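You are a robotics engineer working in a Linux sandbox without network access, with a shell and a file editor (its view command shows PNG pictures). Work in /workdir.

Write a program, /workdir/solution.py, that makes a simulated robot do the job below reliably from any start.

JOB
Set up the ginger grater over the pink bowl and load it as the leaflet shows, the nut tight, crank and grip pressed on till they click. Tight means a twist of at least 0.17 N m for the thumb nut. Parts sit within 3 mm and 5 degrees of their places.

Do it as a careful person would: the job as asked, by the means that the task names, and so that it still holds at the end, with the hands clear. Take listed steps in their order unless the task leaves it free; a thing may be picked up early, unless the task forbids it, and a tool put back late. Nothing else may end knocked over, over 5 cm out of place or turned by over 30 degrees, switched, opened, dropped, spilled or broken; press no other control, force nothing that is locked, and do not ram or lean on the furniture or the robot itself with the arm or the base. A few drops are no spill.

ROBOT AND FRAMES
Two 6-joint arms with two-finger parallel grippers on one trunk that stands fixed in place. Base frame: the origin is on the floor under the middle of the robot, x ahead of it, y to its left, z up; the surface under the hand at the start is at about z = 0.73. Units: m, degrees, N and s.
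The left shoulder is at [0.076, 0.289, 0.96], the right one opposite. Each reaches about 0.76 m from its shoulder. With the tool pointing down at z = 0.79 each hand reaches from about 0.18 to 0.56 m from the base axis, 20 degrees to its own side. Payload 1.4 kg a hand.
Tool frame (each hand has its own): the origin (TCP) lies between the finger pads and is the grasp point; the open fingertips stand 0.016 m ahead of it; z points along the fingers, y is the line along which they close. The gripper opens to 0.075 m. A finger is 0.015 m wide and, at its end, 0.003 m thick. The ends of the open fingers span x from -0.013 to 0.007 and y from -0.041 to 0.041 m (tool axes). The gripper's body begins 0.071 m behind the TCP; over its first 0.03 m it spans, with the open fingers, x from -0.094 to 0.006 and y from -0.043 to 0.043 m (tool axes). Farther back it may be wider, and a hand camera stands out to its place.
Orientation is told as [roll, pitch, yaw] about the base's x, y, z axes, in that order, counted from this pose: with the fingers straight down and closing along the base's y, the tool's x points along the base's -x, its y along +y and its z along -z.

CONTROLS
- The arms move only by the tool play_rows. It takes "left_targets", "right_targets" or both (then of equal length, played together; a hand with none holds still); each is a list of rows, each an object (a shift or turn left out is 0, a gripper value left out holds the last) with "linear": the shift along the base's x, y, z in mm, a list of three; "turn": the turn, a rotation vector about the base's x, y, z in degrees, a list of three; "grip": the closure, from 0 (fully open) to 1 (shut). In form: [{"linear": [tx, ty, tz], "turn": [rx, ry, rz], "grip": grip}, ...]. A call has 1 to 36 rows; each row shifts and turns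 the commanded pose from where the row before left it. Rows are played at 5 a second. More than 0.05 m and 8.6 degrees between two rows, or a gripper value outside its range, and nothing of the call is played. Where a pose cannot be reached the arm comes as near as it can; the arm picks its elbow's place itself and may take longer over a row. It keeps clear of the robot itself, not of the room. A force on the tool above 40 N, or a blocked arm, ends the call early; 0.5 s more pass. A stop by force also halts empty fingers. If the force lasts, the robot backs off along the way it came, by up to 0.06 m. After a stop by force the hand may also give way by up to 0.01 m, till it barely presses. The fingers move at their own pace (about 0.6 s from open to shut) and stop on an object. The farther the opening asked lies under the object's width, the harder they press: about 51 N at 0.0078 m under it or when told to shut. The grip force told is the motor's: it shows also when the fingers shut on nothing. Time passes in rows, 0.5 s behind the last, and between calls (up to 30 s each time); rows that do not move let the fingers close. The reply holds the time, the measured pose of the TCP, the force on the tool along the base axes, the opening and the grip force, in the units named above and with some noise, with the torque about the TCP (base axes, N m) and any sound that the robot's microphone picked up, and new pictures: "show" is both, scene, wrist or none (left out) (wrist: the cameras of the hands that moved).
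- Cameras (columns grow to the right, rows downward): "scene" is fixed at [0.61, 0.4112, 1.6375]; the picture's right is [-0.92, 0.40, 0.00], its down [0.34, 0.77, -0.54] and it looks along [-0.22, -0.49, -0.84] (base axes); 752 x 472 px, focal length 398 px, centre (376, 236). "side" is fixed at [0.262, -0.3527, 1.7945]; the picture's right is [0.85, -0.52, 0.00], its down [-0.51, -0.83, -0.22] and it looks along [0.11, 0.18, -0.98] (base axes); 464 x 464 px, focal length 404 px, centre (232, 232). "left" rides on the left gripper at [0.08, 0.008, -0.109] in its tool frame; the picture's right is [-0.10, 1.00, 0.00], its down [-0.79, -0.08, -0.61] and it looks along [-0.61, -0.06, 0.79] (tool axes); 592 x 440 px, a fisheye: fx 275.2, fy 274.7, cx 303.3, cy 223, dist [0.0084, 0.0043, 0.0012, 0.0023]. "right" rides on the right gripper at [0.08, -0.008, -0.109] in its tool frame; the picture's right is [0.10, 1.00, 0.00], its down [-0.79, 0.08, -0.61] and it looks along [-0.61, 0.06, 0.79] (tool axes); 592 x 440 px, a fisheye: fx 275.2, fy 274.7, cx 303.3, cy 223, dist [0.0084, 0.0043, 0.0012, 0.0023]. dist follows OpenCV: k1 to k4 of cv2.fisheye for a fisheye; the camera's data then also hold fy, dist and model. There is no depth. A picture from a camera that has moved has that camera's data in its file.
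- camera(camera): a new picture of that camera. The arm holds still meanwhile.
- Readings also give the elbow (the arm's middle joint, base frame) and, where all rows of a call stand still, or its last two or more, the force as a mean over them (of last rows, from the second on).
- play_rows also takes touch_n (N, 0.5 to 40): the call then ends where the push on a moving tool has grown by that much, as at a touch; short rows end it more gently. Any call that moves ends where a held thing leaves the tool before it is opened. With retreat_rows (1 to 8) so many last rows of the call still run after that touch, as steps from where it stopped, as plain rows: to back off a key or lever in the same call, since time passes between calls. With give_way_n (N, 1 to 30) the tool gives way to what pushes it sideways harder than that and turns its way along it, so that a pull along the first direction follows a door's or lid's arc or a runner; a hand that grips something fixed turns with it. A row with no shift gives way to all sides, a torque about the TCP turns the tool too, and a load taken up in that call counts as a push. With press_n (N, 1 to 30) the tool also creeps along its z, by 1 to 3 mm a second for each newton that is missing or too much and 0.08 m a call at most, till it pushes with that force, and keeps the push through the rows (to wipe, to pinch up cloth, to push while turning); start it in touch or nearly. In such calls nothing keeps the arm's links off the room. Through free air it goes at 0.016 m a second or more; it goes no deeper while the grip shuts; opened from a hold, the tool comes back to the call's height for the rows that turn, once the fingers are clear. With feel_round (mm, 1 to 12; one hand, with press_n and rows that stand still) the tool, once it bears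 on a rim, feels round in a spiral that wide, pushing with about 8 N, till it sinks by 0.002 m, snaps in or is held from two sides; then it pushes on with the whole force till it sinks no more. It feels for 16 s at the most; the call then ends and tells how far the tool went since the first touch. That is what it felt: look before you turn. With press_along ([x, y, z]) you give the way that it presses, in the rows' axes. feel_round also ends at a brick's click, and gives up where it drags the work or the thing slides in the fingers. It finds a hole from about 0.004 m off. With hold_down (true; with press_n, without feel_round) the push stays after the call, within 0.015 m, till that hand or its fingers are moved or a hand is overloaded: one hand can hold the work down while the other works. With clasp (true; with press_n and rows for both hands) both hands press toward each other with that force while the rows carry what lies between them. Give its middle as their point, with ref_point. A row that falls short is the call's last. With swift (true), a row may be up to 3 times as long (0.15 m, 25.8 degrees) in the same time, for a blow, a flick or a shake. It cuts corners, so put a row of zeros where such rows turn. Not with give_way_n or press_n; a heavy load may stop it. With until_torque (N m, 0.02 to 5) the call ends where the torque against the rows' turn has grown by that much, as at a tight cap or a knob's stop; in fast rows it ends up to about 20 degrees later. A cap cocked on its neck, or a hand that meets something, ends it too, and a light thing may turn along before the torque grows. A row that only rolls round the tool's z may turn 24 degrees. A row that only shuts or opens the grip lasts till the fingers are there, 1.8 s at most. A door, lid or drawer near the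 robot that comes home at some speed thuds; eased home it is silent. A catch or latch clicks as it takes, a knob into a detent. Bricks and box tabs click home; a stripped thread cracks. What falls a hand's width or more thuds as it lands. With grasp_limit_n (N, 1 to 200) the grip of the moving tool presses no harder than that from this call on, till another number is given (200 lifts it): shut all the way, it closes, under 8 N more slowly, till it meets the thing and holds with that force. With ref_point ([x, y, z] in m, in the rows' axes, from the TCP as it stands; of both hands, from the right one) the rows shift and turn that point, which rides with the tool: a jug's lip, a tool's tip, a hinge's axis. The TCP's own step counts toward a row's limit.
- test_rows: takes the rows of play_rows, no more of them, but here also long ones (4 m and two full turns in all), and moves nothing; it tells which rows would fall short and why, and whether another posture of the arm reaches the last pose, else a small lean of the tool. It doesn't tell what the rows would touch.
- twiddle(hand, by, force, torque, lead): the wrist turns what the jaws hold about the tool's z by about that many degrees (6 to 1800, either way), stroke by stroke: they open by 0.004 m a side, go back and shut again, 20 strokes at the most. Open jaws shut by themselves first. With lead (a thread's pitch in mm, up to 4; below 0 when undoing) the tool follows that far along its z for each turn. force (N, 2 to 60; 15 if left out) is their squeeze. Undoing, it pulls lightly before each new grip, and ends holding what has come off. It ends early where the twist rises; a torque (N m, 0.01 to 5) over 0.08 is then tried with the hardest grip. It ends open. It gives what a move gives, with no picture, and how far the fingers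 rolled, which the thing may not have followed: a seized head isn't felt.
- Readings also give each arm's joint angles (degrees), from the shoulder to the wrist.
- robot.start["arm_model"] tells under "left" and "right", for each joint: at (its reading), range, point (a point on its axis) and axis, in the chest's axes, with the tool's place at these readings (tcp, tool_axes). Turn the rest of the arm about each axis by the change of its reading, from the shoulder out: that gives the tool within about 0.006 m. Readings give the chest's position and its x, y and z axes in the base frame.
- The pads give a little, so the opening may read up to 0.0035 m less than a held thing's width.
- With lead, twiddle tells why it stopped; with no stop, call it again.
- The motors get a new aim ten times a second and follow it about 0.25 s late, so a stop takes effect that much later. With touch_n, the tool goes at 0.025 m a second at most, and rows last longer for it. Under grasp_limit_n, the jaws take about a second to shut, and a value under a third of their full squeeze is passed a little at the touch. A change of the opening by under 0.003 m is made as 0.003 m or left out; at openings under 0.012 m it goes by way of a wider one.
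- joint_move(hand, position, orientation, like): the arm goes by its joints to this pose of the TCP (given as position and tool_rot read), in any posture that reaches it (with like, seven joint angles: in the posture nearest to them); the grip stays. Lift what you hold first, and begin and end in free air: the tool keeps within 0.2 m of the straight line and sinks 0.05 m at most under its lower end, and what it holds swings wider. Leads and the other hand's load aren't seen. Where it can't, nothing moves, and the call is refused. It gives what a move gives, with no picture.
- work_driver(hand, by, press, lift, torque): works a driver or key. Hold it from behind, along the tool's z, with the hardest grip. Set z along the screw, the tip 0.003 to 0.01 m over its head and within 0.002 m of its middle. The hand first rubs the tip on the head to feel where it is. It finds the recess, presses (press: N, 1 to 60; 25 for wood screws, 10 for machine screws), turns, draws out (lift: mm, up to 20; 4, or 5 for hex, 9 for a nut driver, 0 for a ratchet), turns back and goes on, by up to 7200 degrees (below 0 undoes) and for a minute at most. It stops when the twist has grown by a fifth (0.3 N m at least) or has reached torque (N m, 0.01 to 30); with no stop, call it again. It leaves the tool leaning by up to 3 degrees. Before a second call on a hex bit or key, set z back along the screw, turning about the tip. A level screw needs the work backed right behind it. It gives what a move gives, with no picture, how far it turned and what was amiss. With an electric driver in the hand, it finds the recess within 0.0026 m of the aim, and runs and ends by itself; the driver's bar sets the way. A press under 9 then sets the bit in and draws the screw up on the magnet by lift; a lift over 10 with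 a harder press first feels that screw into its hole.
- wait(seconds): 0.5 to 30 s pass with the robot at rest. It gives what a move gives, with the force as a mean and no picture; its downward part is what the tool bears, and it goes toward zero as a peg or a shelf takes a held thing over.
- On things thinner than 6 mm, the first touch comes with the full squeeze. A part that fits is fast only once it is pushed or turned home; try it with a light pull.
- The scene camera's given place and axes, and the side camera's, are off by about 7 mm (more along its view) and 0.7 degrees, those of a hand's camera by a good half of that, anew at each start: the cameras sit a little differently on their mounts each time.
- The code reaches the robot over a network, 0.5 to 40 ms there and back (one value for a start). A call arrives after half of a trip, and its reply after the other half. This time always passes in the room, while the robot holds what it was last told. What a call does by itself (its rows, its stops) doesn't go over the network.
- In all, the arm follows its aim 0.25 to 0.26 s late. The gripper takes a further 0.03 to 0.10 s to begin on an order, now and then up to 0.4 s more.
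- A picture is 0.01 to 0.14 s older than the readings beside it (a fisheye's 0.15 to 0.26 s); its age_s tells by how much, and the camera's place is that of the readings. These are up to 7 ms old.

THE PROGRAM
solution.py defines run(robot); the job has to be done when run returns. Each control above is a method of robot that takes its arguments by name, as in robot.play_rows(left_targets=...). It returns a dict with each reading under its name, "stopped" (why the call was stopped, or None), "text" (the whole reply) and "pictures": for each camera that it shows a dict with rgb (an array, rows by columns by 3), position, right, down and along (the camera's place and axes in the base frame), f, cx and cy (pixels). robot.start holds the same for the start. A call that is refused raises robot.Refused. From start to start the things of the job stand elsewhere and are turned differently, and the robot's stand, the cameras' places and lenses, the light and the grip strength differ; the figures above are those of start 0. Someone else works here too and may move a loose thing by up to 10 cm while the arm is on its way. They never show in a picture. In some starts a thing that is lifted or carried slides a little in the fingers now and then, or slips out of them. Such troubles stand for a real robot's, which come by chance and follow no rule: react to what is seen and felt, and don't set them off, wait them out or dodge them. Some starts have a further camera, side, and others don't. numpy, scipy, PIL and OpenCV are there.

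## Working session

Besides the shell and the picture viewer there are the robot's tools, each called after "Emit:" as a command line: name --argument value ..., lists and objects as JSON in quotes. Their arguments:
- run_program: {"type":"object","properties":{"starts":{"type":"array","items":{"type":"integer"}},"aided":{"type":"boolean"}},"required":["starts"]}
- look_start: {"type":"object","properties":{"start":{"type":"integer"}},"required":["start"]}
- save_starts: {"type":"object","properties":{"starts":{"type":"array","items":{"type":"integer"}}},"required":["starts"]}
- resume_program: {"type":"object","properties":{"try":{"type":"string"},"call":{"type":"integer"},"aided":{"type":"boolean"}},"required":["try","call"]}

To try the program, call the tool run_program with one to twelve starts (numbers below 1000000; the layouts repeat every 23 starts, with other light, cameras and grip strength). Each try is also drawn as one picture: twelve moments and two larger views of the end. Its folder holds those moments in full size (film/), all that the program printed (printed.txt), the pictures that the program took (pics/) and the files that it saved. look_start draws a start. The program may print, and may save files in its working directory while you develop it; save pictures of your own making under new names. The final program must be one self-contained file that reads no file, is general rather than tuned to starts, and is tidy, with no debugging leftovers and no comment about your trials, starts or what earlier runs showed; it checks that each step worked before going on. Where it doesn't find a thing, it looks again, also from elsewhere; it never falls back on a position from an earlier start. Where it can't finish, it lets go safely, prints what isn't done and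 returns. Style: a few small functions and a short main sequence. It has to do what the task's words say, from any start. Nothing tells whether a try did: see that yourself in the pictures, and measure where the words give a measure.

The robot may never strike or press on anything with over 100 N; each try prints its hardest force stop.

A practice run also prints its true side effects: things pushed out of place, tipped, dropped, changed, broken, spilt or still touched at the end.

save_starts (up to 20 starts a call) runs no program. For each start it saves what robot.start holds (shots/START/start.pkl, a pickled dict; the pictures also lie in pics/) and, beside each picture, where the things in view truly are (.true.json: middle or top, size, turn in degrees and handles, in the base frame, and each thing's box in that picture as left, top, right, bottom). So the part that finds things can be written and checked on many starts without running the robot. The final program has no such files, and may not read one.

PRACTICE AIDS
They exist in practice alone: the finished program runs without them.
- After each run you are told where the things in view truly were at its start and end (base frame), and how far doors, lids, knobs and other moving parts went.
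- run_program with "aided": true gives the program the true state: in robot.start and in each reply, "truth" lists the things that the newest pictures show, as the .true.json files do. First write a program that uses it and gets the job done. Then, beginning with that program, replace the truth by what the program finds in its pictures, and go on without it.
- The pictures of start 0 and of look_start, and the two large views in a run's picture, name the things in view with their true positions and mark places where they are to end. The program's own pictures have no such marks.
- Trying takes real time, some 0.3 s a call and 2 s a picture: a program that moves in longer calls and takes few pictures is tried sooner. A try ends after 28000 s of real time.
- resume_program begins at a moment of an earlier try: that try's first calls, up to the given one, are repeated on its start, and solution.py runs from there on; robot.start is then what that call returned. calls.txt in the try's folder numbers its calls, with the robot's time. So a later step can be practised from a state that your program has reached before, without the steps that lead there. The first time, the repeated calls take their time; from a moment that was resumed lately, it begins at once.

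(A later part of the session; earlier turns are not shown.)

View /workdir/v/a.png

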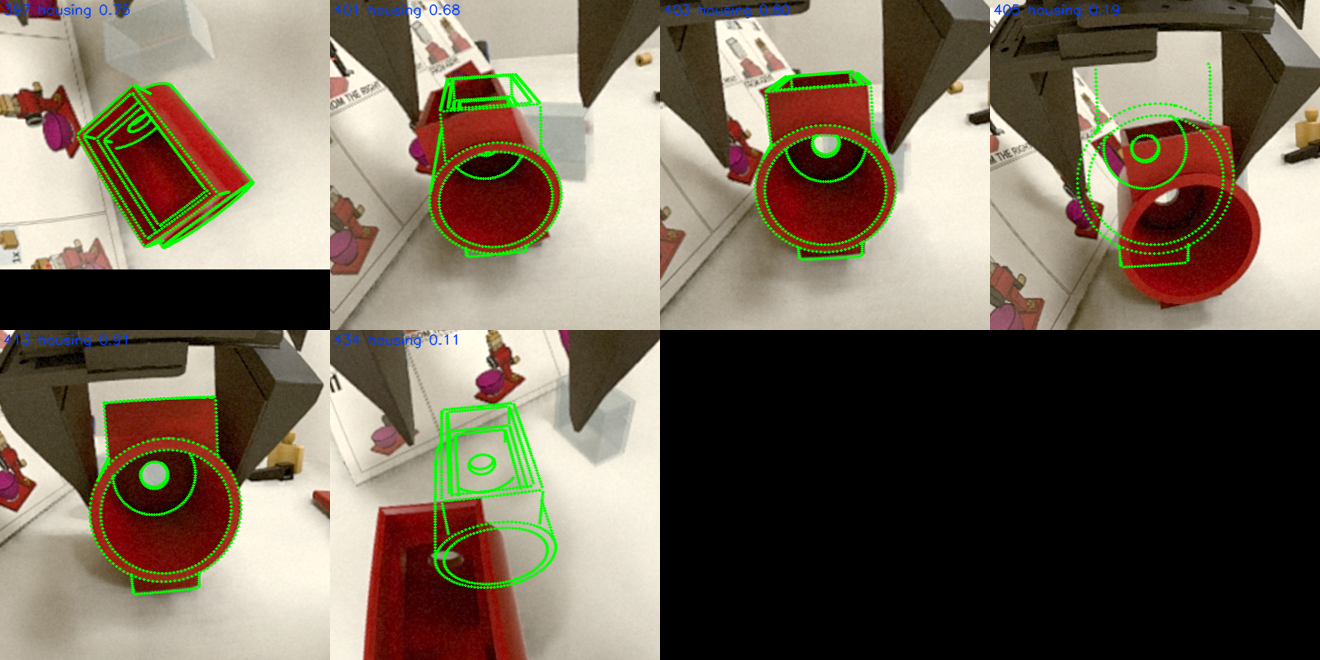

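```bash
cd /workdir/dev; cat > t_mv.py <<'E'
"""t_mv.py run from to"""
from load import *
d=glob.glob('/workdir/runs/'+sys.argv[1])[0]; R=pickle.load(open(d+'/rec.pkl','rb'))
np.set_printoptions(precision=1,suppress=True,linewidth=200)
for n,side,a0,r0,a1,r1,t in R[2]:
    if int(sys.argv[2])<=n<=int(sys.argv[3]): print(n,side[0],'aim',a1,'read-aim',r1-a1,'tcp',links(side,r1)[-1][:3,3],round(t,1))
E
python3 t_mv.py 057_start116 411 417; echo; python3 t_mv.py 057_start118 128 137; echo; python3 t_mv.py 057_start113 724 730; grep -h "^ *414" ../runs/057_start116/log.txt | head -1| cut -c1-600;  grep -h "^ *134 " ../runs/057_start118/log.txt | head -1| cut -c1-600; cat ../src/76_base.py; cat ../src/15_kin*
```

```text
412 l aim [ -8.2  79.6  23.   74.7 -37.7  65.2] read-aim [ 0.1 -2.   2.5 -2.7  0.   0.1] tcp [576.  155.8 788.1] 608.0
415 l aim [ -8.1  38.   96.6   9.5 -15.   18.1] read-aim [-0.8 -0.1 -0.4  1.3  1.3  0.1] tcp [552.7 197.  821.2] 617.3
417 l aim [ -8.   40.5  98.1   5.9 -15.2  18.1] read-aim [-0.9 -0.7 -0.2  1.3  1.5 -0.1] tcp [551.6 197.  802.8] 618.5

128 r aim [  34.2   41.7  106.7    3.9  -27.6 -106.1] read-aim [-1.3  0.9  3.9 14.8 -1.7  4.2] tcp [ 460.  -183.   767.9] 247.1
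129 r aim [  34.    44.4  100.6    6.1  -27.4 -106.5] read-aim [-1.4  1.3  3.8 15.2 -2.1  4.4] tcp [ 479.4 -173.4  767.9] 248.4
130 r aim [  34.    47.5   94.     8.8  -27.2 -106.9] read-aim [-1.6  1.5  3.7 15.5 -2.3  4.6] tcp [ 499.4 -163.2  768.4] 249.7
131 r aim [  34.    50.9   86.8   12.1  -27.  -107.1] read-aim [-1.9  1.3  4.2 14.6 -2.5  3.8] tcp [ 519.8 -152.1  768.8] 251.0
132 r aim [  34.1   54.9   78.6   16.1  -26.8 -107.2] read-aim [-1.9  1.4  4.  14.9 -2.7  3.8] tcp [ 538.7 -139.3  768.8] 252.4
133 r aim [  34.2   59.5   69.3   21.   -26.6 -107.2] read-aim [-2.   1.5  3.6 14.7 -2.8  3.6] tcp [ 559.7 -126.1  769.4] 253.7
135 r aim [  32.2   66.8   61.3   41.3  -29.5 -104.1] read-aim [-0.  0. -0. -0.  0. -0.] tcp [ 579.7 -113.4  767.5] 256.2
137 r aim [  34.9   61.5   62.2   47.4  -29.9 -101. ] read-aim [ 0.1  0.2  0.  -0.1  0.5  0.1] tcp [561.2 -95.5 805. ] 258.8

724 r aim [-12.2  76.9  32.   66.6  23.4 105.6] read-aim [-0.1  2.1 -2.8  1.7 -0.1 -0. ] tcp [ 624.5 -316.2  782. ] 1035.8
726 r aim [-7.2 61.2 26.9 59.1  1.8 56.4] read-aim [-0.1  4.2 -7.9  4.7 -0.2  0.1] tcp [ 663.6 -335.8  937.3] 1042.5
727 r aim [-7.3 65.4 19.1 63.8  1.6 56.5] read-aim [ 0.  -0.2  1.3 -0.4 -0.1  0.1] tcp [ 662.2 -335.5  931.9] 1043.2
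729 r aim [  9.4  63.3  60.2  58.4 -25.4 -92.2] read-aim [-0.2  0.1 -0.1 -0.2  0.4  0.3] tcp [ 560.5 -330.5  787.5] 1058.8
 414   !! play_rows stopped in row 14 (left hand): the arm was blocked; the commanded pose is now the measured one stopped in row 14 (left hand): the arm was blocked; the commanded pose is now the measured one
 134  !! play_rows stopped in row 4 (right hand): the arm was blocked; the commanded pose is now the measured one stopped in row 4 (right hand): the arm was blocked; the commanded pose is now the measured one
# ---------------------------------------------------------------- dragging the base to where both arms can work on it

DRAG_WAYS, DRAG_STEPS = np.exp(1j * np.radians(np.arange(0, 360, 20))), np.arange(15.0, 166, 15)
FRICTION_RADIUS = 90


def flat(points):
    """Points on the table as complex numbers."""
    return points[..., 0] + 1j * points[..., 1]


def off_site(spot, heading):
    """Under 1 where every step of the job is in reach."""
    yaw = wrap(np.degrees(np.angle(heading)) + 108 - 0.06 * spot.imag)
    return (((spot.real - 395) / 70) ** 4 + ((spot.imag - 15) / 130) ** 4 + (yaw / 18) ** 4) ** 0.25


def drags_from(spot, heading):
    """The spots and headings that the base goes through, by start, post, direction of pull and step."""
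    lever = (heading[:, None] * flat(POSTS))[:, :, None, None] / DRAG_WAYS[:, None]
    angle = 2 * np.arctan(np.tan(np.angle(lever) / 2) * np.exp(-abs(lever) * DRAG_STEPS / FRICTION_RADIUS ** 2))
    return np.broadcast_arrays(spot[:, None, None, None] + np.outer(DRAG_WAYS, DRAG_STEPS),
                               heading[:, None, None, None] * np.exp(1j * (angle - np.angle(lever))))


def base_gaps(things, spot, heading, front=100):
    """The gap between the base, which may be taken to reach farther at its crank end, and each thing."""
    gaps = []
    for thing in things:
        points = np.unique((flat(at(thing.pose, thing.kind.skin)) / 8).round()) * 8
        local = (points[abs(points - points.mean()) >= np.median(abs(points - points.mean()))] - spot[..., None]) / heading[..., None]
        gaps.append(np.maximum(np.maximum(local.real - front, -local.real - 100), abs(local.imag) - 70).min(-1))
    return np.stack(gaps, -1)


def plan_drags(world, barred):
    """Few and short drags, each a post and a path, that bring the base on site; and the things that are in the way just now.
    No post is to be held at the barred spots."""
    things = [world.cradle, world.drum] + [t for t in world.loose if t not in (world.base, world.drum)]
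    spot, heading = flat(world.base.pose[None, :3, 3]), flat(world.base.pose[None, :3, 0])
    margins, tolls = np.minimum(base_gaps(things, spot, heading) - 3, 22), np.array([9, 9] + [1.3] * (len(things) - 2))
    effort, hit, plans, best = np.zeros(1), np.zeros((1, len(things)), bool), [[]], (np.inf,)
    for depth in range(10):
        cramped, off = hit | (base_gaps(things, spot, heading, 165) < np.where(tolls < 9, 22, margins)), off_site(spot, heading)
        totals = effort + cramped @ tolls + off + 20 * np.maximum(off - (0.7 if depth else 1), 0) + 30 * (off > 1)
        if totals.min() < best[0]:
            best = totals.min(), plans[totals.argmin()], cramped[totals.argmin()]
        if best[0] < effort.min() + 1.5:
            break
        spots, headings = drags_from(spot, heading)
        corners = spots[..., None] + headings[..., None] * (95 + 65j, 95 - 65j, -95 + 65j, -95 - 65j)
        posts = spots + headings * flat(POSTS)[:, None, None]
        risks = (np.maximum(-on_top(world, np.stack([corners.real, corners.imag], -1)) - 10, 0)
                 + np.maximum(np.hypot(posts.real - 60, abs(posts.imag) - 300) - 580, 0) ** 2 / 100
                 + np.maximum(270 - posts.real, 0) / 10 + 200 * (abs(posts[..., None] - barred) < 25).sum(-1))
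        efforts = effort[:, None, None, None] + 1 + (DRAG_STEPS / 200) ** 2 + risks.cumsum(-1) / 10
        hits = hit[:, None, None, None] | np.logical_or.accumulate(base_gaps(things, spots, headings) < margins, -2)
        order = np.argsort((efforts + hits @ tolls + 0.6 * off_site(spots, headings)).ravel())[:20000]
        cells = (spots.ravel()[order] / 25).round() + 100 * (np.angle(headings.ravel()[order]) * 4).round()
        kept = np.unravel_index(order[np.sort(np.unique(cells, return_index=True)[1])[:200]], spots.shape)
        plans = [plans[i] + [(post, spots[i, post, way, :step + 1], headings[i, post, way, :step + 1])] for i, post, way, step in zip(*kept)]
        spot, heading, effort, hit = spots[kept], headings[kept], efforts[kept], hits[kept]
    _, drags, cramped = best
    in_the_way = (base_gaps(things, *drags[0][1:]) < margins).any(0) if drags else cramped
    return drags, list(itertools.compress(things[2:], in_the_way[2:]))


def haul(arm, moves, way):
    """Takes the tool along a level path, leaning on the arm's springs as hard as the base's friction calls for."""
    start, force = arm.pose, 9 * way
    for move in [*moves, moves[-1] + 8 * unit(moves[-1])]:
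        goal = arm.joints_for(shift(*move) @ start)
        for _ in range(14):
            drive({arm: goal + arm.strain(goal, force)}, 0.2)
            lag = (move + (start - arm.pose)[:3, 3]) * (1, 1, 0)
            if norm(force) > 32:
                raise Setback("the base does not slide")
            force = force + 0.1 * lag
            if norm(lag) < 11:
                break


def drag(world, post, spots, headings):
    """Drags the base by a post, or else tells the spots at which no hand can hold that post."""
    base, kind = world.base, POST_HOLDS[post]
    moves = at(on_table(spots.real, spots.imag, np.angle(headings, deg=True)), [POSTS[post]])[:, 0] - at(base.pose, POSTS[post])
    moves[:, 2], way = 0, unit([spots[-1].real - base.pose[0, 3], spots[-1].imag - base.pose[1, 3], 0])
    ends = np.array([base.pose, shift(*moves[-1]) @ base.pose])
    costs = np.array([grasp_costs(arm, base, ends, (0, 0, 0), 24, 20 * way, kind)[:, 0] for arm in world.arms])
    totals = costs.max(1) - 6 * abs((base.pose @ kind.grasps)[:, :3, 1] @ way)
    if np.isinf(totals.min()):
        return [flat(at(ends[costs.min((0, 2)).argmax()], POSTS[post]))]
    arm = world.arms[totals.min(1).argmin()]
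    rest(arm.other)
    take_hold(arm, base, shift(z=-2.5) @ kind.grasps[totals.min(0).argmin()], kind.widths[0])
    try:
        haul(arm, moves, way)
        lay_down(base, on_table(spots[-1].real, spots[-1].imag, np.angle(headings[-1], deg=True)), 15)
    finally:
        let_go(arm)
    return []


def shadowed(world):
    """The parts that will be hard to pick up once the grater stands on its base."""
    parts = [t for t in world.loose if t is not world.base]
    costs = {t: lifting_cost(t, *parts) for t in parts if t.kind in (CRANK, GRIP, HOPPER, GINGER, PUSHER)}
    world.base.shape = TOWER
    things = [t for t in costs if lifting_cost(t, *parts) >= costs[t] + 2]
    world.base.shape = BASE.shape
    return things


def site_base(world):
    barred = []
    for _ in range(20):
        locate(world.base)
        drags, in_the_way = plan_drags(world, barred)
        path = [world.base.pose, *(on_table(s.real, s.imag, np.angle(h, deg=True)) for _, *way in drags for s, h in zip(*way))]
        world.kept = np.array([*path, path[-1] @ shift(90), path[-1] @ shift(-40)])
        if in_the_way := in_the_way or not drags and shadowed(world):
            clear_away(in_the_way[0])
        elif drags:
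            barred += drag(world, *drags[0])
        else:
            return
    raise Setback("the base does not get to where both arms reach it")


def fit_on_base(seat):
    """Fits a part on the base, which is first brought back if it was not seen in its place."""
    if seat.host.known < 1:
        site_base(seat.host.world)
    fit_part(seat)


# ---------------------------------------------------------------- the arms' geometry

SHOULDER = {"left": np.array([60.0, 300, 960]), "right": np.array([60.0, -300, 960])}
LOWEST, HIGHEST = np.array([-110, -60, 24, -86, -84, -116]), np.array([110, 114, 165, 86, 84, 116])
STIFFNESS = np.radians([86, 86, 86, 10.8, 10.8, 10.8]) * 1000


def links(side, joints):
    """The frames of the six links and of the tool."""
    a = np.moveaxis(joints, -1, 0)
    steps = [shift(*SHOULDER[side]) @ turn("z", a[0]), shift(20) @ turn("y", a[1]), shift(z=264) @ turn("y", a[2] - 90),
             shift(245, 0, 60) @ turn("y", a[3]), shift(74) @ turn("z", a[4]), turn("x", a[5]),
             turn("y", 90) @ shift(44, 0, 166.3)]
    return list(itertools.accumulate(steps, np.matmul))


def joints_for(side, tool):
    """The joint angles for tool poses, whatever their limits; the elbow comes out straight where the arm is too short."""
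    wrist = tool[..., :3, 3] - tool[..., :3, :3] @ (44, 0, 166.3) - SHOULDER[side]
    heading = np.arctan2(wrist[..., 1], wrist[..., 0])
    ahead = np.cos(heading) * tool[..., 0, 2] + np.sin(heading) * tool[..., 1, 2]
    aside = np.cos(heading)[..., None] * tool[..., 1, :3] - np.sin(heading)[..., None] * tool[..., 0, :3]
    pitch = np.arctan2(-tool[..., 2, 2], ahead)
    out, up = norm(wrist[..., :2]) - 20 - 74 * np.cos(pitch), wrist[..., 2] + 74 * np.sin(pitch)
    upper, fore = 264, math.hypot(245, 60)
    bend = np.arccos(np.clip((out ** 2 + up ** 2 - upper ** 2 - fore ** 2) / (2 * upper * fore), -1, 1))
    lean = np.arctan2(out, up) - np.arctan2(fore * np.sin(bend), upper + fore * np.cos(bend))
    elbow = bend + math.atan2(60, 245)
    return np.degrees(np.stack([heading, lean, elbow, pitch - lean - elbow + np.pi / 2,
                                np.arcsin(np.clip(aside[..., 2], -1, 1)), np.arctan2(aside[..., 0], aside[..., 1])], -1))


def slack(joints):
    """How far the joints are from their nearest limit."""
    return np.minimum(joints - LOWEST, HIGHEST - joints).min(-1)


def joint_slopes(side, joints):
    """The tool's step, in its own axes, for a degree of each joint."""
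    *frames, tool = links(side, joints)
    return np.array([carry(inv(tool) @ frame)[:, axis] for frame, axis in zip(frames, (5, 4, 4, 4, 5, 3))]).T
```

```bash
cd /workdir/dev; cat > /tmp/x.py <<'E'
import sys; sys.path.insert(0,'/workdir/dev')
from load import *
d=glob.glob('/workdir/runs/057_start116')[0]; R=pickle.load(open(d+'/rec.pkl','rb'))
np.set_printoptions(precision=1,suppress=True,linewidth=200)
for n,side,a0,r0,a1,r1,t in R[2]:
    if 398<=n<=415: print(n,side[0],'from',a0,r0,'to',a1,'tcp',links(side,r0)[-1][:3,3],links(side,r1)[-1][:3,3]-links(side,a1)[-1][:3,3])
E
python3 /tmp/x.py; cd ..; grep -c "arm was blocked" runs/05[3-7]*/log.txt | grep -v ":0"; grep -h -B1 "!! .*arm was blocked" runs/05[0-7]*/log.txt | cut -c1-120; ls runs/057_start116; cat runs/057_start116/printed.txt | cut -c1-200
```

```text
399 l from [-28.8  45.6  72.8  30.2  11.9  70.4] [-28.6  45.   73.7  29.6  11.6  70.4] to [-11.6  45.2  27.   83.  -36.   77. ] tcp [585.6  98.2 880.1] [ 0.9 -0.4 13.1]
400 l from [-11.6  45.2  27.   83.  -36.   77. ] [-11.6  45.4  23.8  84.  -35.9  76.7] to [ -5.   61.7  50.3  53.1 -36.4  59.1] tcp [ 549.1  135.3 1075.2] [ 6.4 -0.4 10. ]
402 l from [ -5.   61.7  50.3  53.1 -36.4  59.1] [ -4.9  60.4  50.9  51.6 -36.7  59.5] to [ -6.7  65.4  48.1  48.  -34.3  57.3] tcp [598.3 184.5 831.4] [-1.4  2.5  1.7]
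404 l from [ -6.7  65.4  48.1  48.  -34.3  57.3] [ -6.4  65.5  47.4  49.3 -34.5  57.5] to [ -8.4  78.4  25.7  63.8 -37.4  65.3] tcp [607.3 174.3 801.5] [-8.6  2.7 -8. ]
406 l from [ -8.4  78.4  25.7  63.8 -37.4  65.3] [ -8.2  79.   26.2  65.1 -37.5  64.8] to [ -8.3  77.8  25.8  63.4 -37.2  65.3] tcp [596.4 152.5 774.5] [-3.5  1.4 -4.7]
407 l from [ -8.3  77.8  25.8  63.4 -37.2  65.3] [ -8.2  79.4  23.4  65.4 -37.3  64.8] to [ -8.4  76.7  27.8  62.1 -37.2  65.6] tcp [604.9 152.  783. ] [ 6.4  0.7 10.2]
408 l from [ -8.4  76.7  27.8  62.1 -37.2  65.6] [ -8.2  74.6  30.2  59.6 -37.3  65.4] to [ -8.4  79.6  24.3  65.3 -37.2  65.4] tcp [615.4 150.5 798.8] [-1.4  2.3 -3. ]
409 l from [ -8.4  79.6  24.3  65.3 -37.2  65.4] [ -8.2  79.7  24.7  65.3 -37.2  65.3] to [ -8.5  78.3  25.3  64.  -37.2  65.3] tcp [599.6 152.6 774.1] [ 0.2  3.  -1.3]
410 l from [ -8.5  78.3  25.3  64.  -37.2  65.3] [ -8.2  77.   28.2  62.2 -37.2  65.2] to [ -8.5  79.2  23.5  65.2 -37.3  65.2] tcp [606.2 152.  783.8] [2.  3.  0.8]
412 l from [ -8.5  79.2  23.5  65.2 -37.3  65.2] [ -8.2  81.5  20.3  67.7 -37.   65.2] to [ -8.2  79.6  23.   74.7 -37.7  65.2] tcp [601.9 152.6 777.9] [7.3 0.1 6.1]
415 l from [-15.5  42.   67.7  52.8 -27.7  55.6] [-15.5  42.   67.7  52.8 -27.7  55.6] to [ -8.1  38.   96.6   9.5 -15.   18.1] tcp [525.5 124.  896. ] [-2.7 -2.6  0.4]
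runs/056_start202/log.txt:2
runs/056_start204/log.txt:2
runs/056_start207/log.txt:2
runs/057_start116/log.txt:2
runs/057_start118/log.txt:2
1696   see r column 0.92 189 d [ 0.2 2.5 -6.6 3.2 -0.4 -0.4] sd 0.80 err [-6.3 3.2 2.9]
1697   !! play_rows stopped in row 2 (right hand): the arm was blocked; the commanded pose is now the measured one right
--
1158   > travel right [ 16.8 55.6 112.8 -51.5 8.5 87.5]
1160    !! play_rows stopped in row 5 (right hand): the arm was blocked (forearm on something outside); the commanded po
--
 808    > travel right [ 6.1 65.9 53.7 35.8 10.9 -90.4]
 810     !! play_rows stopped in row 3 (right hand): the arm was blocked (hand on something outside); the commanded pose
--
 413  > travel left [-35.2 15. 113. 29.8 -31. 46.8]
 414   !! play_rows stopped in row 14 (left hand): the arm was blocked; the commanded pose is now the measured one stopp
--
 122   > set_jaws right 0 200
 134  !! play_rows stopped in row 4 (right hand): the arm was blocked; the commanded pose is now the measured one stoppe
calls.txt
film
film.png
log.txt
pics
printed.txt
rec.pkl
solution.py
housing: a move was stopped: stopped in row 14 (left hand): the arm was blocked; the commanded pose is now the measured one
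housing: the housing is not where it was
housing: the housing slipped out of the fingers
pusher: the hopper is not where it was
pusher: the hopper is not where it was
The grater is set up and loaded.
```

```bash
cd /workdir/dev; cat > /tmp/x.py <<'E'
import sys; sys.path.insert(0,'/workdir/dev')
from load import *
np.set_printoptions(precision=1,suppress=True,linewidth=200)
rows=[]
for d in sorted(glob.glob('/workdir/runs/05[57]_*')):
    R=pickle.load(open(d+'/rec.pkl','rb'))
    for n,side,a0,r0,a1,r1,t in R[2]:
        if abs(a1-a0).max()>4: rows.append((a1[2],norm(links(side,r1)[-1][:3,3]-links(side,a1)[-1][:3,3]),abs(r1-a1).max(),int(d[-3:]),n))
rows=np.array(rows)
for lo,hi in [(0,27),(27,30),(30,35),(35,40),(40,50),(50,70),(70,100),(100,170)]:
    r=rows[(rows[:,0]>=lo)&(rows[:,0]<hi)]
    print(lo,hi,len(r),np.percentile(r[:,1],[50,90,99,100]),np.percentile(r[:,2],[50,90,99,100]))
r=rows[rows[:,0]<45]
for s in np.unique(r[:,3]): print(int(s),(r[:,3]==s).sum(),np.percentile(r[r[:,3]==s,1],[50,90]),end=' | ')
E
python3 /tmp/x.py
```

```text
0 27 9 [  5.7  73.2 108.  111.8] [ 2.7 13.  13.6 13.6]
27 30 8 [ 5.  13.2 13.5 13.5] [1.3 3.  3.2 3.2]
30 35 47 [  3.    8.1  96.6 111.5] [ 1.4  4.  12.  14.1]
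35 40 76 [  3.    7.6  85.  108.9] [ 1.1  2.7 14.9 15. ]
40 50 260 [  3.5  10.3 107.9 112.5] [ 0.8  2.3 14.1 16.4]
50 70 990 [  3.7  11.8 104.6 114. ] [ 0.7  1.9 14.4 15.9]
70 100 2476 [  3.1   6.8  88.1 111.2] [ 0.6  1.2 12.8 15.5]
100 170 2344 [ 2.5  4.9 77.1 96.3] [ 0.5  1.  12.6 15.6]
100 22 [ 3.1 73.9] | 101 28 [ 3.5 37. ] | 102 9 [2.6 5.2] | 103 11 [  3.8 111.5] | 104 4 [3.4 5.6] | 106 2 [2.7 2.7] | 107 11 [3.9 7.4] | 108 1 [5.1 5.1] | 109 15 [ 2.8 43.5] | 110 4 [4.1 6.3] | 111 6 [ 3.6 10.9] | 112 18 [3.8 6.1] | 113 12 [3.2 6.6] | 114 17 [2.9 6.5] | 115 33 [3. 8.] | 116 6 [12.6 14.9] | 117 1 [3.3 3.3] | 118 15 [3.3 4.9] | 120 2 [5.3 7.9] | 121 1 [1.6 1.6] | 122 15 [3.  6.8] | 124 16 [ 3.7 40.3] | 
```

```bash
cd /workdir/dev; cat >> /tmp/x.py <<'E'
print()
r=rows[rows[:,1]<30]
for s in np.unique(r[:,3]): print(int(s),np.percentile(r[r[:,3]==s,1],[50,90,98]),end=' | ')
print()
print([(int(a[4]),int(a[0]),int(a[1])) for a in r[(r[:,3]==116)&(r[:,1]>7)]])
E
python3 /tmp/x.py | tail -2; python3 t_mv.py 057_start116 431 458 | cut -c1-150
```

```text
100 [3.3 5.6 8.7] | 101 [ 3.1  6.3 12.8] | 102 [3.  4.8 7.5] | 103 [3.1 5.2 7.7] | 104 [3.  5.2 6.5] | 105 [2.  3.3 4.8] | 106 [2.4 4.3 6.5] | 107 [3.1 5.6 8.8] | 108 [ 3.4  6.5 11.1] | 109 [ 3.   5.9 11.1] | 110 [2.6 5.1 7.7] | 111 [3.  4.9 7.9] | 112 [2.7 5.2 8. ] | 113 [2.6 4.3 7.4] | 114 [3.4 6.6 9.4] | 115 [ 3.5  7.4 13.2] | 116 [ 2.9  9.2 15.7] | 117 [3.  5.8 8.7] | 118 [3.2 5.2 6.8] | 119 [2.6 5.5 7.3] | 120 [2.9 5.3 8.5] | 121 [2.5 4.1 5.9] | 122 [3.1 5.5 9.2] | 124 [ 3.   6.8 12.4] | 
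[(78, 53, 15), (80, 89, 7), (81, 100, 9), (399, 27, 13), (400, 50, 11), (404, 25, 12), (412, 22, 9), (427, 106, 15), (428, 86, 10), (429, 80, 16), (432, 64, 15), (433, 62, 14), (435, 44, 13), (436, 42, 16), (438, 66, 13), (439, 74, 14), (442, 83, 11), (443, 87, 17), (445, 87, 16), (477, 75, 15), (479, 67, 10), (507, 56, 8), (510, 88, 12), (535, 90, 14), (537, 83, 16), (538, 87, 8), (565, 62, 10), (568, 67, 9), (874, 41, 9), (1053, 67, 7), (1129, 66, 7)]
432 l aim [-10.6  46.9  64.1  55.3  -6.9  19.2] read-aim [-0.5 -0.6 -1.6  0.2  1.   0.2] tcp [537.8 202.9 877.1] 638.4
433 l aim [-11.2  52.3  62.1  51.9  -6.7  18.7] read-aim [-0.5 -1.2 -0.7  0.2  0.8  0.3] tcp [547.8 195.9 844.7] 639.6
435 l aim [-34.1  48.3  44.4  52.5   8.   72.5] read-aim [ 0.5  1.5 -5.   2.1 -1.3  1.3] tcp [588.4  22.1 997. ] 644.3
436 l aim [-26.2  64.5  42.3  52.6  16.6  93.6] read-aim [ 0.5 -0.1 -3.   1.5 -1.8  1.8] tcp [635.9 116.7 868.7] 646.2
438 l aim [-24.1  45.7  66.4  73.3   9.7  75.6] read-aim [ 0.3  0.  -3.   1.7 -1.   1.9] tcp [484.6 186.5 890.5] 658.6
439 l aim [-18.8  42.4  74.5  79.3   4.   74.6] read-aim [ 0.1 -0.7 -2.3  1.5 -0.7  1.3] tcp [430.  230.1 885.5] 660.2
442 l aim [-3.3 33.6 83.5 49.7 -9.4 24.5] read-aim [-0.8 -0.3 -1.7  0.7  1.   0.4] tcp [492.2 263.4 887.5] 669.9
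443 l aim [-3.5 37.7 87.6 41.5 -9.3 24.2] read-aim [-0.7 -1.4 -1.3  0.6  0.9  0.5] tcp [498.1 262.2 848.1] 671.1
445 l aim [-4.1 42.1 87.2 37.4 -9.4 23.8] read-aim [-0.6 -1.7 -0.7  0.5  0.9  0.3] tcp [505.7 257.  818.8] 674.1
447 l aim [-4.7 45.7 85.7 34.9 -9.3 23.3] read-aim [-0.7 -1.6 -0.3  0.1  0.9  0.2] tcp [514.  250.5 797.3] 676.2
449 l aim [-4.6 45.7 86.2 35.  -9.1 23.5] read-aim [-0.7 -1.7 -0.3 -0.2  0.8 -0.1] tcp [512.  251.  795.6] 677.9
450 l aim [-4.2 46.8 86.3 35.1 -9.6 23.6] read-aim [-0.8 -2.  -0.4  0.2  1.  -0. ] tcp [507.6 253.4 789.3] 678.9
451 l aim [-4.  47.2 86.3 34.8 -9.9 23.5] read-aim [-0.7 -2.  -0.3 -0.1  0.8  0.1] tcp [508.  254.7 785.8] 679.6
452 l aim [-4.  47.4 86.2 35.  -9.8 23.5] read-aim [-0.8 -2.  -0.3 -0.2  0.9  0. ] tcp [507.6 254.3 785. ] 680.3
456 l aim [-5.3 40.5 81.6 40.9 -8.  23.5] read-aim [0. 0. 0. 0. 0. 0.] tcp [520.3 251.5 839. ] 686.0
458 l aim [-4.4 34.1 82.1 47.  -8.4 24.4] read-aim [-0.1  0.3  0.1 -0.6  0.4 -0.2] tcp [505.1 259.5 879.2] 688.6
```

```bash
cd /workdir/dev; sed -i "s/'tcp',links(side,r1)\[-1\]\[:3,3\]/'tcp',links(side,r1)[-1][:3,3].round(),(links(side,r1)[-1]-links(side,a1)[-1])[:3,3]/; s/'aim',a1,'read-aim'/a1.round(),'d'/" t_mv.py; python3 t_mv.py 057_start116 474 482 | sed 's/  */ /g'; python3 t_mv.py 057_start116 503 513| sed 's/  */ /g'; python3 t_mv.py 057_start116 531 541| sed 's/  */ /g'; ../T 057_start116 455 570 | head -30
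```

```text
474 l [-7. 56. 77. 11. -1. 0.] d [ 0.1 -0.3 0. 0.2 -0.1 0.2] tcp [619. 226. 766.] [0.2 0.6 2.5] 717.0
475 l [-7. 56. 77. 11. -2. 0.] d [ 0.1 -0.4 0.3 -0.1 -0.1 0.1] tcp [619. 226. 765.] [0.2 0.8 2.6] 717.7
477 l [-7. 51. 75. 15. -2. 1.] d [-0. 0.8 0.4 1.2 0.1 -0.1] tcp [620. 226. 801.] [ -8.9 1.3 -12.4] 720.6
479 l [-15. 46. 67. 58. -31. 33.] d [ 0.1 0.5 1.1 -0.7 0.7 -0.2] tcp [483. 126. 858.] [-2.6 3.7 -9. ] 727.3
480 l [-18. 56. 62. 57. -36. 39.] d [ 0.1 -0.2 0.9 0.2 0.9 0.1] tcp [480. 83. 819.] [-3.1 4.8 -3.1] 729.3
482 l [-18. 58. 63. 54. -37. 39.] d [ 0. -0.5 1.4 -0.7 1.1 -0.1] tcp [479. 82. 797.] [-1.8 3.8 -2.9] 731.2
504 l [-28. 60. 60. 54. -3. 17.] d [ 0. -0.3 0.2 0.1 0.1 -0. ] tcp [478. 82. 777.] [-0.5 1. 1.3] 761.9
505 l [-28. 60. 60. 54. -4. 17.] d [ 0.1 -0.2 -0. 0.4 -0.2 -0. ] tcp [478. 80. 777.] [-0.6 0.8 1.9] 762.6
507 l [-28. 57. 56. 60. -4. 17.] d [ 0. 0.3 1.2 -0.6 -0.1 0. ] tcp [478. 81. 813.] [-3.9 1.9 -7.7] 765.3
510 l [ 3. 41. 88. 40. -5. -111.] d [-0.2 0.9 0.5 0.4 0.7 0.2] tcp [536. 272. 813.] [ -7.2 0.3 -10.8] 780.6
512 l [ 3. 43. 90. 36. -5. -111.] d [-0.2 -0.1 0.6 0.8 0.9 0. ] tcp [535. 272. 797.] [-7. 0.7 -4.3] 782.7
513 l [ 3. 43. 90. 36. -5. -110.] d [0. 0. 0.8 0.7 0.5 0.2] tcp [536. 273. 794.] [-8.1 1.2 -5.3] 783.4
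531 l [ 2. 47. 92. 19. -31. 45.] d [-0.1 -0.6 0.5 0.3 0.1 -0. ] tcp [538. 259. 770.] [-2.5 -0.4 2. ] 813.0
533 l [ 3. 47. 92. 19. -32. 45.] d [-0.1 -0.2 -0.1 0.5 -0. -0.1] tcp [539. 260. 769.] [-0.9 -0.6 1.7] 814.9
535 l [ 3. 42. 90. 24. -32. 45.] d [0.3 0.8 0.7 0.8 0.3 0.2] tcp [538. 262. 804.] [ -8.9 2.9 -10.7] 817.5
537 l [-2. 39. 84. 26. 2. 64.] d [ 0.2 1. 0.3 1.5 -0.8 -0.5] tcp [581. 327. 850.] [ -9.2 -0.3 -14.1] 823.4
538 l [-18. 52. 88. 37. 51. 96.] d [-0. 0.2 0.3 -0. -1.9 -0.3] tcp [528. 313. 818.] [-2.9 -1.8 -8.1] 830.5
540 l [-18. 55. 88. 34. 51. 96.] d [ 0.1 0.1 0.4 0.3 -1.9 -0.2] tcp [528. 314. 798.] [-3.7 -0.7 -7.4] 831.9
541 l [-18. 56. 88. 33. 51. 96.] d [ 0.1 0.2 0.4 0.6 -1.9 -0.3] tcp [527. 314. 795.] [-4.5 -0.3 -7.8] 832.7
 455 > lose housing
 455 SETBACK the housing slipped out of the fingers
 464 > pick left housing [-6.1 0. 47.2 0. 50. 0.] 60.00
 478 > set_down left [475.4 116.1 785.2 45.8 96.6 -66.2]
 489 slid 4.04 of 16 F 1.94
 495 > pick left housing [-7.9 0. 50.9 0. 80. 0.] 60.00
 508 > set_down left [570.8 218.9 796.2 -102. 58.7 62.8]
 519 slid 5.17 of 16 F 2.56
 524 > pick left housing [-6.1 0. 57.4 163.1 -0. 76.1] 60.00
 536 > set_down left [543.1 309.8 730. 0. 0. 65.9]
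 547 slid 7.15 of 16 F 1.94
 553 > pick left housing [-2.7 0. 95.5 0. 160. 0.] 41.80
 569 > enter left _ 11
```

```bash
cd /workdir; C=125 X='set_jaws\|grp \|> scan\|> find' ./L 057_start113 790 838 | tail -42; sed -n 1,60p dev/m.py | head -0; grep -n "miss" dev/hooks.py dev/m.py | cut -c1-220
```

```text
 0 STEP finding the parts
 0 > travel left [20. -10. 110. 65. 0. 0.]
 792 see l drum 0.84 70 d [0.1 0.2 -0.1 0.1 -0.1 -0.] sd 0.47
 792 see l crank 0.65 21 d [-0. 0.1 0.4 -0.1 -0.2 0.2] sd 0.61
 793 see r drum 0.68 40 d [-0.4 -0.9 -0.1 -0.1 0.2 0.] sd 0.54
 793 see r crank 0.89 88 d [-0. 0.1 -0.1 0. -0. 0.] sd 0.24
 795 miss [1.1 0.8 14.9 0.1 0.1 -0.2]
 799 slid 5.63 of 8.04 F 0.61
 799 miss [-0.7 -0.6 9.4 -0.9 -0.1 -0.4]
 805 miss [-0.9 0.6 14.7 0.2 -0. 1.1]
 810 slid 5.98 of 7.82 F 3.30
 810 miss [-0.6 -0.5 9. -0.5 0.1 0.9]
 813 see l drum 0.82 71 d [0.2 0.3 0.1 0. -0. -0.] sd 0.51
 813 see l crank 0.82 34 d [0.3 -0.9 1.6 -0.4 -0.4 0.2] sd 2.07
 814 see r drum 0.76 45 d [-1.5 0. -0.5 -0.3 -0.1 -0.1] sd 0.95
 814 see r crank 0.87 90 d [-0. 0.3 0.1 -0.1 -0. -0.1] sd 0.59
 818 miss [-0. -0.1 14.5 -0.1 0.3 0.9]
 822 slid 5.58 of 7.62 F -0.16
 822 miss [-1. 0.1 8.8 -0.7 -0.2 0.7]
 823 miss [-0.4 0.3 9.7 -0.9 -0.8 0.8]
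 826 slid 1.07 of 13.68 F 1.92
 826 miss [-1.1 0.8 8.7 -1.4 -0.8 0.6]
 826 > wobble right _
 827 miss [-0.4 1.8 6.1 -0.8 -0.9 1.1]
 827 > let_go right drum
 829 !! play_rows None heard: thud
 830 > confirm _
 830 miss [1.9 1.9 9.9 -1.5 -0.8 1.]
 831 see l drum 0.88 105 d [-1.1 -0.2 0.5 0. -0.2 0.] sd 0.77
 831 see l crank 0.09 4 d [0.1 0. -0.1 -0. 0. 0.6] sd 4.01
 832 see r drum 0.78 32 d [0.7 0.7 0.1 0.4 -0.1 -0.2] sd 1.69
 832 see r crank 0.19 17 d [-0.1 0.1 -10.6 -0.1 -0.3 1.] sd 4.05
 832 > travel right [8.6 46.5 71.1 51.7 25.5 1.4]
 835 see r drum 0.73 8 d [-0.3 -2. -1. 0.2 -0.2 0.2] sd 2.25
 835 see r crank 0.29 46 d [0.4 -1.1 -2.6 -0.1 0.3 2.9] sd 4.27
 835 > travel right [28.3 48.1 57.3 63. 0.4 44.6]
 837 see r drum 0.89 63 d [0.4 1. 1. -0.4 0.1 -0.3] sd 2.33
 837 see r crank 0.06 8 d [0. -0.1 -7.3 -0.2 -0.1 -0.4] sd 4.02
 837 > lose crank
 837 SETBACK the crank is not seen in its place
 837 > let_go left
dev/hooks.py:101:_miss=Seat.miss.fget
dev/hooks.py:102:def _lmiss(s):
dev/hooks.py:103:    m=_miss(s)
dev/hooks.py:104:    if getattr(_D,'mn',0)!=_D.n: log('miss',m)
dev/hooks.py:106:Seat.miss=property(_lmiss)
```

```bash
cd /workdir; cat > dev/t_short.py <<'E'
import glob,re,sys
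for what,host in (('crank','drum'),('grip','crank')):
    print(what)
    for d in sorted(glob.glob('/workdir/runs/'+sys.argv[1])):
        try: L=open(d+'/log.txt').read().split('\n')
        except OSError: continue
        for i,l in enumerate(L):
            if f'> let_go right {host}' in l:
                z=lambda s: float(re.findall(r'-?[\d.]+',s.split('miss')[1])[2])
                j=max(k for k in range(i) if '> enter' in L[k])
                ms=[z(s) for s in L[j:i] if ' miss ' in s]
                n=sum('slid ' in s for s in L[j:i])-1
                after=[s for s in L[i:i+25] if f' {what} ' in s and 'see' in s][:2]
                lost=any(f'lose {what}' in s for s in L[i:i+40]); thud=any('thud' in s for s in L[i:i+5])
                print(d[-12:].replace('_start',':'),n,'w'*any('wobble' in s for s in L[j:i]),ms[-2:],[s.split()[4] for s in after],'LOST'*lost,'thud'*thud,end=' | ')
    print()
E
python3 dev/t_short.py '05[3-7]_*' | tr -d "'" | sed 's/  */ /g'
```

```text
crank
/053:48 1 [3.7, 0.6] [0.60, 0.89] | /053:54 1 [4.3, 1.5] [0.25, 0.69] | /053:63 3 [5.5, -1.6] [0.00, 0.55] | /053:64 1 [4.6, 0.4] [0.61, 0.90] | /053:65 1 [1.5, -2.1] [0.54, 0.80] | /053:66 1 [3.1, 0.2] [0.53, 0.90] | /053:67 1 [3.9, -0.5] [0.39, 0.79] | /053:68 1 [2.0, -1.2] [0.54, 0.76] | /054:50 1 [7.1, 0.3] [0.54, 0.92] | /054:54 1 [1.7, -0.2] [0.59, 0.91] | /054:58 1 [7.0, -0.1] [0.50, 0.91] | /054:60 1 [2.9, 0.8] [0.58, 0.90] | /054:63 1 [6.4, -0.4] [0.56, 0.92] | /054:70 1 [7.0, -1.1] [0.66, 0.86] | /054:72 1 [3.2, -0.2] [0.11, 0.92] | 055:100 3 [2.5, -1.0] [0.56, 0.90] | 055:101 1 [5.5, -0.8] [0.69, 0.79] | 055:102 1 [5.7, 0.6] [0.53, 0.83] | 055:104 1 [2.4, -0.6] [0.59, 0.91] | 055:106 1 [3.2, -0.1] [0.54, 0.92] | 055:107 1 [1.8, -1.4] [0.62, 0.93] | 055:108 1 [7.1, -0.0]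 [0.47, 0.93] | 055:109 1 [7.4, -2.1] [0.33, 0.80] | 055:110 1 [6.1, -0.4] [0.57, 0.88] | 055:111 1 [3.4, -0.6] [0.63, 0.94] | 056:200 1 [4.1, -1.3] [0.00, 0.87] | 056:203 1 [7.6, -1.5] [0.36, 0.79] | 056:205 1 [1.9, -0.6] [0.51, 0.83] | 056:206 1 [1.4, -0.9] [0.52, 0.87] | 057:112 1 [0.9, -1.4] [0.04, 0.84] | 057:113 3 w [8.7, 6.1] [0.09, 0.19] LOST thud | 057:113 1 [4.7, -2.0] [0.57, 0.87] | 057:114 1 [6.5, 0.3] [0.31, 0.91] | 057:115 1 [8.1, 0.1] [0.00, 0.94] | 057:116 1 [6.9, -0.7] [0.85, 0.90] | 057:117 1 [5.8, -0.4] [0.51, 0.88] | 057:118 1 [2.8, -0.1] [0.52, 0.72] | 057:119 1 [6.6, 0.1] [0.52, 0.93] | 057:120 1 [5.8, -1.1] [0.30, 0.80] | 057:121 1 [3.2, -2.3] [0.00, 0.63] | 057:122 1 [6.8, -0.4] [0.34, 0.93] | 057:124 2 [2.9, -1.7] [0.54, 0.80] | 
grip
/053:48 1 [8.5, -0.5] [0.95, 0.57] | /053:63 1 [8.2, 3.0] [0.00, 0.61] | /053:64 1 [6.9, -0.6] [0.37, 0.62] | /053:65 1 [8.1, 0.1] [0.82, 0.67] | /053:66 1 [5.7, -0.2] [0.85, 0.63] | /053:67 1 [7.4, -1.2] [0.58, 0.46] | /053:68 9 [7.0, -1.3] [0.24, 0.69] | /054:50 1 [6.0, -0.5] [0.94, 0.80] | /054:54 1 [6.2, -2.4] [0.78, 0.73] | /054:58 1 [8.0, -0.5] [0.89, 0.52] | /054:60 1 [7.8, 2.8] [0.66, 0.51] | /054:63 1 [8.4, 0.7] [0.75, 0.61] | /054:70 1 [5.3, 0.3] [0.48, 0.62] | /054:72 1 [9.3, -0.7] [0.76, 0.63] | 055:100 1 [8.3, -2.4] [0.64, 0.71] | 055:101 1 [8.2, 0.6] [0.75, 0.56] | 055:102 2 [5.7, -0.8] [0.80, 0.56] | 055:104 1 [3.0, -2.3] [0.88, 0.53] | 055:106 1 [3.0, -0.0] [0.89, 0.68] | 055:107 1 [7.7, 0.1] [0.71, 0.65] | 055:108 1 [8.0, 4.3] [0.05, 0.17] LOST thud | 055:109 1 [8.7, 2.6] [0.56, 0.53] | 055:110 1 [7.3, -0.1] [0.79, 0.54] | 055:111 1 [4.0, 0.8] [0.76, 0.60] | 056:200 5 [8.3, -2.4] [0.00, 0.59] | 056:203 1 [8.4, 0.6] [0.75, 0.62] | 056:205 1 [3.2, -0.3] [0.56, 0.52] | 057:112 1 [8.9, -1.5] [0.08, 0.58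] | 057:113 1 [6.1, 0.2] [0.76, 0.54] | 057:114 1 w [5.1, 3.1] [0.11, 0.16] LOST | 057:114 1 [4.1, 0.4] [0.66, 0.53] | 057:115 2 [9.0, 1.6] [0.00, 0.52] | 057:116 1 [4.7, 0.6] [0.62, 0.51] | 057:117 1 [8.6, 2.4] [0.54, 0.56] | 057:118 1 [3.2, 0.6] [0.75, 0.54] | 057:119 1 [8.6, 0.4] [0.72, 0.70] | 057:120 1 [3.9, -0.7] [0.89, 0.72] | 057:121 1 w [3.6, 3.3] [0.00, 0.51] LOST | 057:122 1 [9.0, 0.3] [0.84, 0.53] | 057:124 1 [4.6, 0.9] [0.72, 0.49] | 
```

```bash
cd /workdir; cat > /tmp/x.py <<'E'
import glob,re,sys,collections
out=collections.defaultdict(list)
for d in sorted(glob.glob('/workdir/runs/05[0-7]_*')):
    try: L=open(d+'/log.txt').read().split('\n')
    except OSError: continue
    step=None
    for i,l in enumerate(L):
        if 'STEP' in l: step=l.split('STEP')[1].strip()
        if '> let_go' in l and any('> confirm' in s for s in L[i:i+5]):
            z=lambda s: float(re.findall(r'-?[\d.]+',s.split('miss')[1])[2])
            ms=[z(s) for s in L[i-6:i] if ' miss ' in s]
            if ms: out[step].append(ms[-1])
for k,v in out.items(): print(k,len(v),sorted(v)[:2],sorted(v)[len(v)//2],sorted(v)[-7:])
E
python3 /tmp/x.py; cat dev/F; cat src/77_nut.py
```

```text
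pusher 41 [-2.2, -1.4] -0.2 [0.5, 0.6, 0.7, 0.7, 0.8, 0.9, 1.1]
bowl 54 [-2.7, -2.6] -1.4 [-0.9, -0.9, -0.8, -0.8, -0.7, -0.5, -0.2]
column 52 [-2.6, -2.5] -1.4 [-0.7, -0.7, -0.6, -0.6, -0.6, -0.5, -0.1]
housing 49 [-3.2, -3.1] -1.1 [-0.3, -0.3, -0.3, -0.2, -0.1, 0.0, 0.2]
drum 49 [-5.6, -4.9] -3.8 [1.5, 1.6, 1.7, 2.3, 2.6, 3.0, 3.7]
crank 48 [-2.3, -2.1] -0.5 [0.3, 0.4, 0.6, 0.6, 0.8, 1.5, 6.1]
grip 46 [-3.1, -2.4] 0.1 [2.4, 2.6, 2.8, 3.0, 3.1, 3.3, 4.3]
hopper 42 [-2.4, -2.4] -1.3 [-0.8, -0.7, -0.6, -0.6, -0.5, -0.3, -0.1]
#!/bin/bash
cd /workdir/dev; export OMP_NUM_THREADS=1 OPENBLAS_NUM_THREADS=1
echo ${@:-$(seq 0 22)} | xargs -n1 -P2 python3 fake.py 2>&1 | grep -v "^ *[~^]*$" | tail -30 | cut -c1-260
# ---------------------------------------------------------------- the thumb nut

UPRIGHT = NUT.grasps[:, 2, 2] < -0.999


def free_arc(arm, seat, grasp):
    """The longest clockwise run of turns, from the nut's seat, that the hand can make round it."""
    angles = np.arange(0, -720, -5)
    joints = arm.joints_for(seat.pose @ turn("z", angles) @ grasp)
    hand, bowl = hand_balls(arm.links(joints)[-1], 31), arm.world.bowl
    free = (slack(joints) > 5) & (gap_to(obstacles(arm.world, seat.thing), *hand) > 2) & (gap_to([(bowl.shape, bowl.pose)], *hand) > 8)
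    runs = [[angle for angle, _ in run] for good, run in itertools.groupby(zip(angles, free), lambda pair: pair[1]) if good]
    return max(runs, key=len, default=[0])


def twist(arm, axis, angle, push, stride=8):
    """Turns the tool clockwise round the z of a pose, and pushes down that z meanwhile. Tells the twist in N m that is left on it."""
    angles = np.linspace(0, -angle, 2 + int(abs(angle) / stride))
    goals = arm.joints_for(axis @ turn("z", angles) @ inv(axis) @ arm.pose)
    play({arm: goals + arm.strain(goals, -push * axis[:3, 2])})
    return (arm.aim - arm.read)[5] * STIFFNESS[5] / 1000


def start_nut(arm, seat):
    """Sets the held nut on the stud and turns it till a light pull no longer lifts it."""
    for _ in range(4):
        arc = free_arc(arm, seat, inv(seat.thing.place))
        seat.fold = seat.fold @ turn("z", arc[0])
        travel(arm, arm.joints_for(seat.over(seat.depth + 16)))
        enter(arm, seat, seat.depth - 4)
        rest(arm.other)
        twist(arm, seat.pose, arc[0] - arc[-1], 4)
        drive({arm: arm.read})
        if slide(arm, seat.up, 7, 2) < 4:
            return seat.thing.hang_on(seat.host)
        glide(arm, shift(z=10) @ arm.pose)
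    raise Setback("the nut does not catch its thread")


def regrip_nut(arm, seat, angle, squeeze):
    drive({arm: arm.read})
    set_jaws(arm, 32)
    tool = seat.pose @ shift(z=1.5) @ turn("z", angle) @ NUT.grasps[UPRIGHT][0]
    twist(arm, seat.pose, wrap(yaw_of(arm.pose) - yaw_of(tool) + 90) - 90, 0)
    settle(arm, tool, 1.2, 3)
    set_jaws(arm, 0, squeeze)
    if arm.width < 20:
        raise Setback("the fingers missed the nut")


def tighten(arm, seat):
    """Runs the nut down with a grip that slips before the thread suffers, and then measures the twist.
    The wrist's own friction adds up to 0.2 N m to what is measured."""
    arc, twists = free_arc(arm, seat, NUT.grasps[UPRIGHT][0]), [0, 0]
    if not arm.busy:
        take_hold(arm, seat.thing, inv(seat.thing.pose) @ seat.pose @ shift(z=1.5) @ turn("z", arc[0]) @ NUT.grasps[UPRIGHT][0], 24.2)
    for stroke in range(2800 // max(arc[0] - arc[-1] - 8, 25)):
        regrip_nut(arm, seat, arc[0], 35)
        if stroke % 8 == 7:
            look(arm, seat.host)
        if twist(arm, seat.pose, arc[0] - arc[-1] - 5 * (stroke % 3), 0) > 0.17:
            regrip_nut(arm, seat, arc[0], 200)
            twists.append(0)
            for _ in itertools.takewhile(lambda _: twists[-1] < 0.48, arc[1:]):
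                twists[-1] = max(twists[-1], twist(arm, seat.pose, 5, 0))
            if twists[-1] >= 0.48 or min(twists[-3:]) > 0.37:
                return
    raise Setback("the nut does not get tight")


def fit_nut(world):
    seat = Seat(world.nut, world.base, shift(60, -52.1, 22.4), 9.3, handicap=np.where(UPRIGHT, 0, np.inf))
    arm = seat.arm = max(world.arms, key=lambda arm: len(free_arc(arm, seat, NUT.grasps[UPRIGHT][0])))
    if not world.nut.fitted:
        start_nut(fetch(world.nut, seat.costs), seat)
    tighten(arm, seat)
    let_go(arm)
    confirm(seat)
```

```bash
cd /workdir; X='set_jaws\|> scan\|> find' M=2 ./B 057_start116 'hopper is not' 12 | cut -c1-60; grep -h "see . hopper" runs/057_start116/log.txt | awk '$1>950{printf "%s:%s%s ",$1,$3,$5}'
```

```text
1046 grp r hopper 0.70 291 d [-4.1 0.9 1. -0. 0.6 0.3] sd 5.
1046 see r hopper 0.55 42 d [-0.6 -0.6 -0.6 -0.3 0.1 -0.4] s
1046 see r pusher 0.79 164 d [0.2 -0. -0. -0. -0.2 -0.] sd 0
1046 > frame_mouth right _
1046 > travel left [-72.6 10.9 113.1 31.1 24.5 26.9]
1050 grp l hopper 0.52 267 d [4. 0.2 1.8 0.5 -0.8 -0.3] sd 6
1050 see l hopper 0.37 62 d [0.4 2. 5.5 0.9 -0.7 0.5] sd 6.7
1050 see l pusher 0.81 165 d [2.8 -1.1 -2.1 -0.1 -1.8 -0.6] 
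1051 grp l hopper 0.54 280 d [-0.5 1.8 3.2 0.8 0.6 -0.4] sd 
1051 see l hopper 0.42 74 d [-4.3 2.7 3.9 0.5 0.8 -0.1] sd 2
1052 grp r hopper 0.68 282 d [-0.1 0. -0.1 0.1 -0.1 -0.2] sd
1052 see r hopper 0.53 41 d [-0. -0.6 -0.7 -0.3 0.1 -0.3] sd
1052 SETBACK the hopper is not where it was
--
1090 grp r hopper 0.67 264 d [0.1 -2. -0.4 -0.5 -0.3 -0.5] s
1090 see r hopper 0.50 38 d [-2.3 -1. 0.1 -0.4 0.3 -0.3] sd 
1090 see r pusher 0.85 175 d [0. 0.2 0. 0.1 -0.1 -0.2] sd 0.
1090 > frame_mouth right _
1090 > travel left [-24.1 -0.1 126.7 30. -12.9 -67.]
1092 grp l hopper 0.64 463 d [-1.8 -1.2 -5.4 0.1 0.9 -0.5] s
1092 see l hopper 0.40 68 d [0.5 1.5 2.6 0.2 -0.3 0.1] sd 2.
1092 see l pusher 0.73 146 d [0.4 -0.2 -2.7 -0.4 -0.6 0.1] s
1093 grp l hopper 0.62 441 d [0.4 0.9 0.7 0.7 0.1 -0.5] sd 1
1093 see l hopper 0.38 63 d [0.5 1.9 3. 0.3 -0.1 0.] sd 1.50
1094 grp r hopper 0.67 269 d [0.9 0.2 -0.7 -0.1 -0.4 -0.4] s
1094 see r hopper 0.48 37 d [-0.8 -0.5 -0.1 -0.3 0.1 -0.3] s
1094 SETBACK the hopper is not where it was
988:l0.61 990:r0.73 991:r0.74 994:l0.47 995:r0.74 998:l0.64 999:r0.76 1046:r0.55 1050:l0.37 1051:l0.42 1052:r0.53 1090:r0.50 1092:l0.40 1093:l0.38 1094:r0.48 1131:r0.61 1133:l0.37 1134:l0.37 1135:r0.57 1138:l0.65 1139:r0.78 1142:l0.65 1143:r0.74 1160:l0.67 1161:r0.87 
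```

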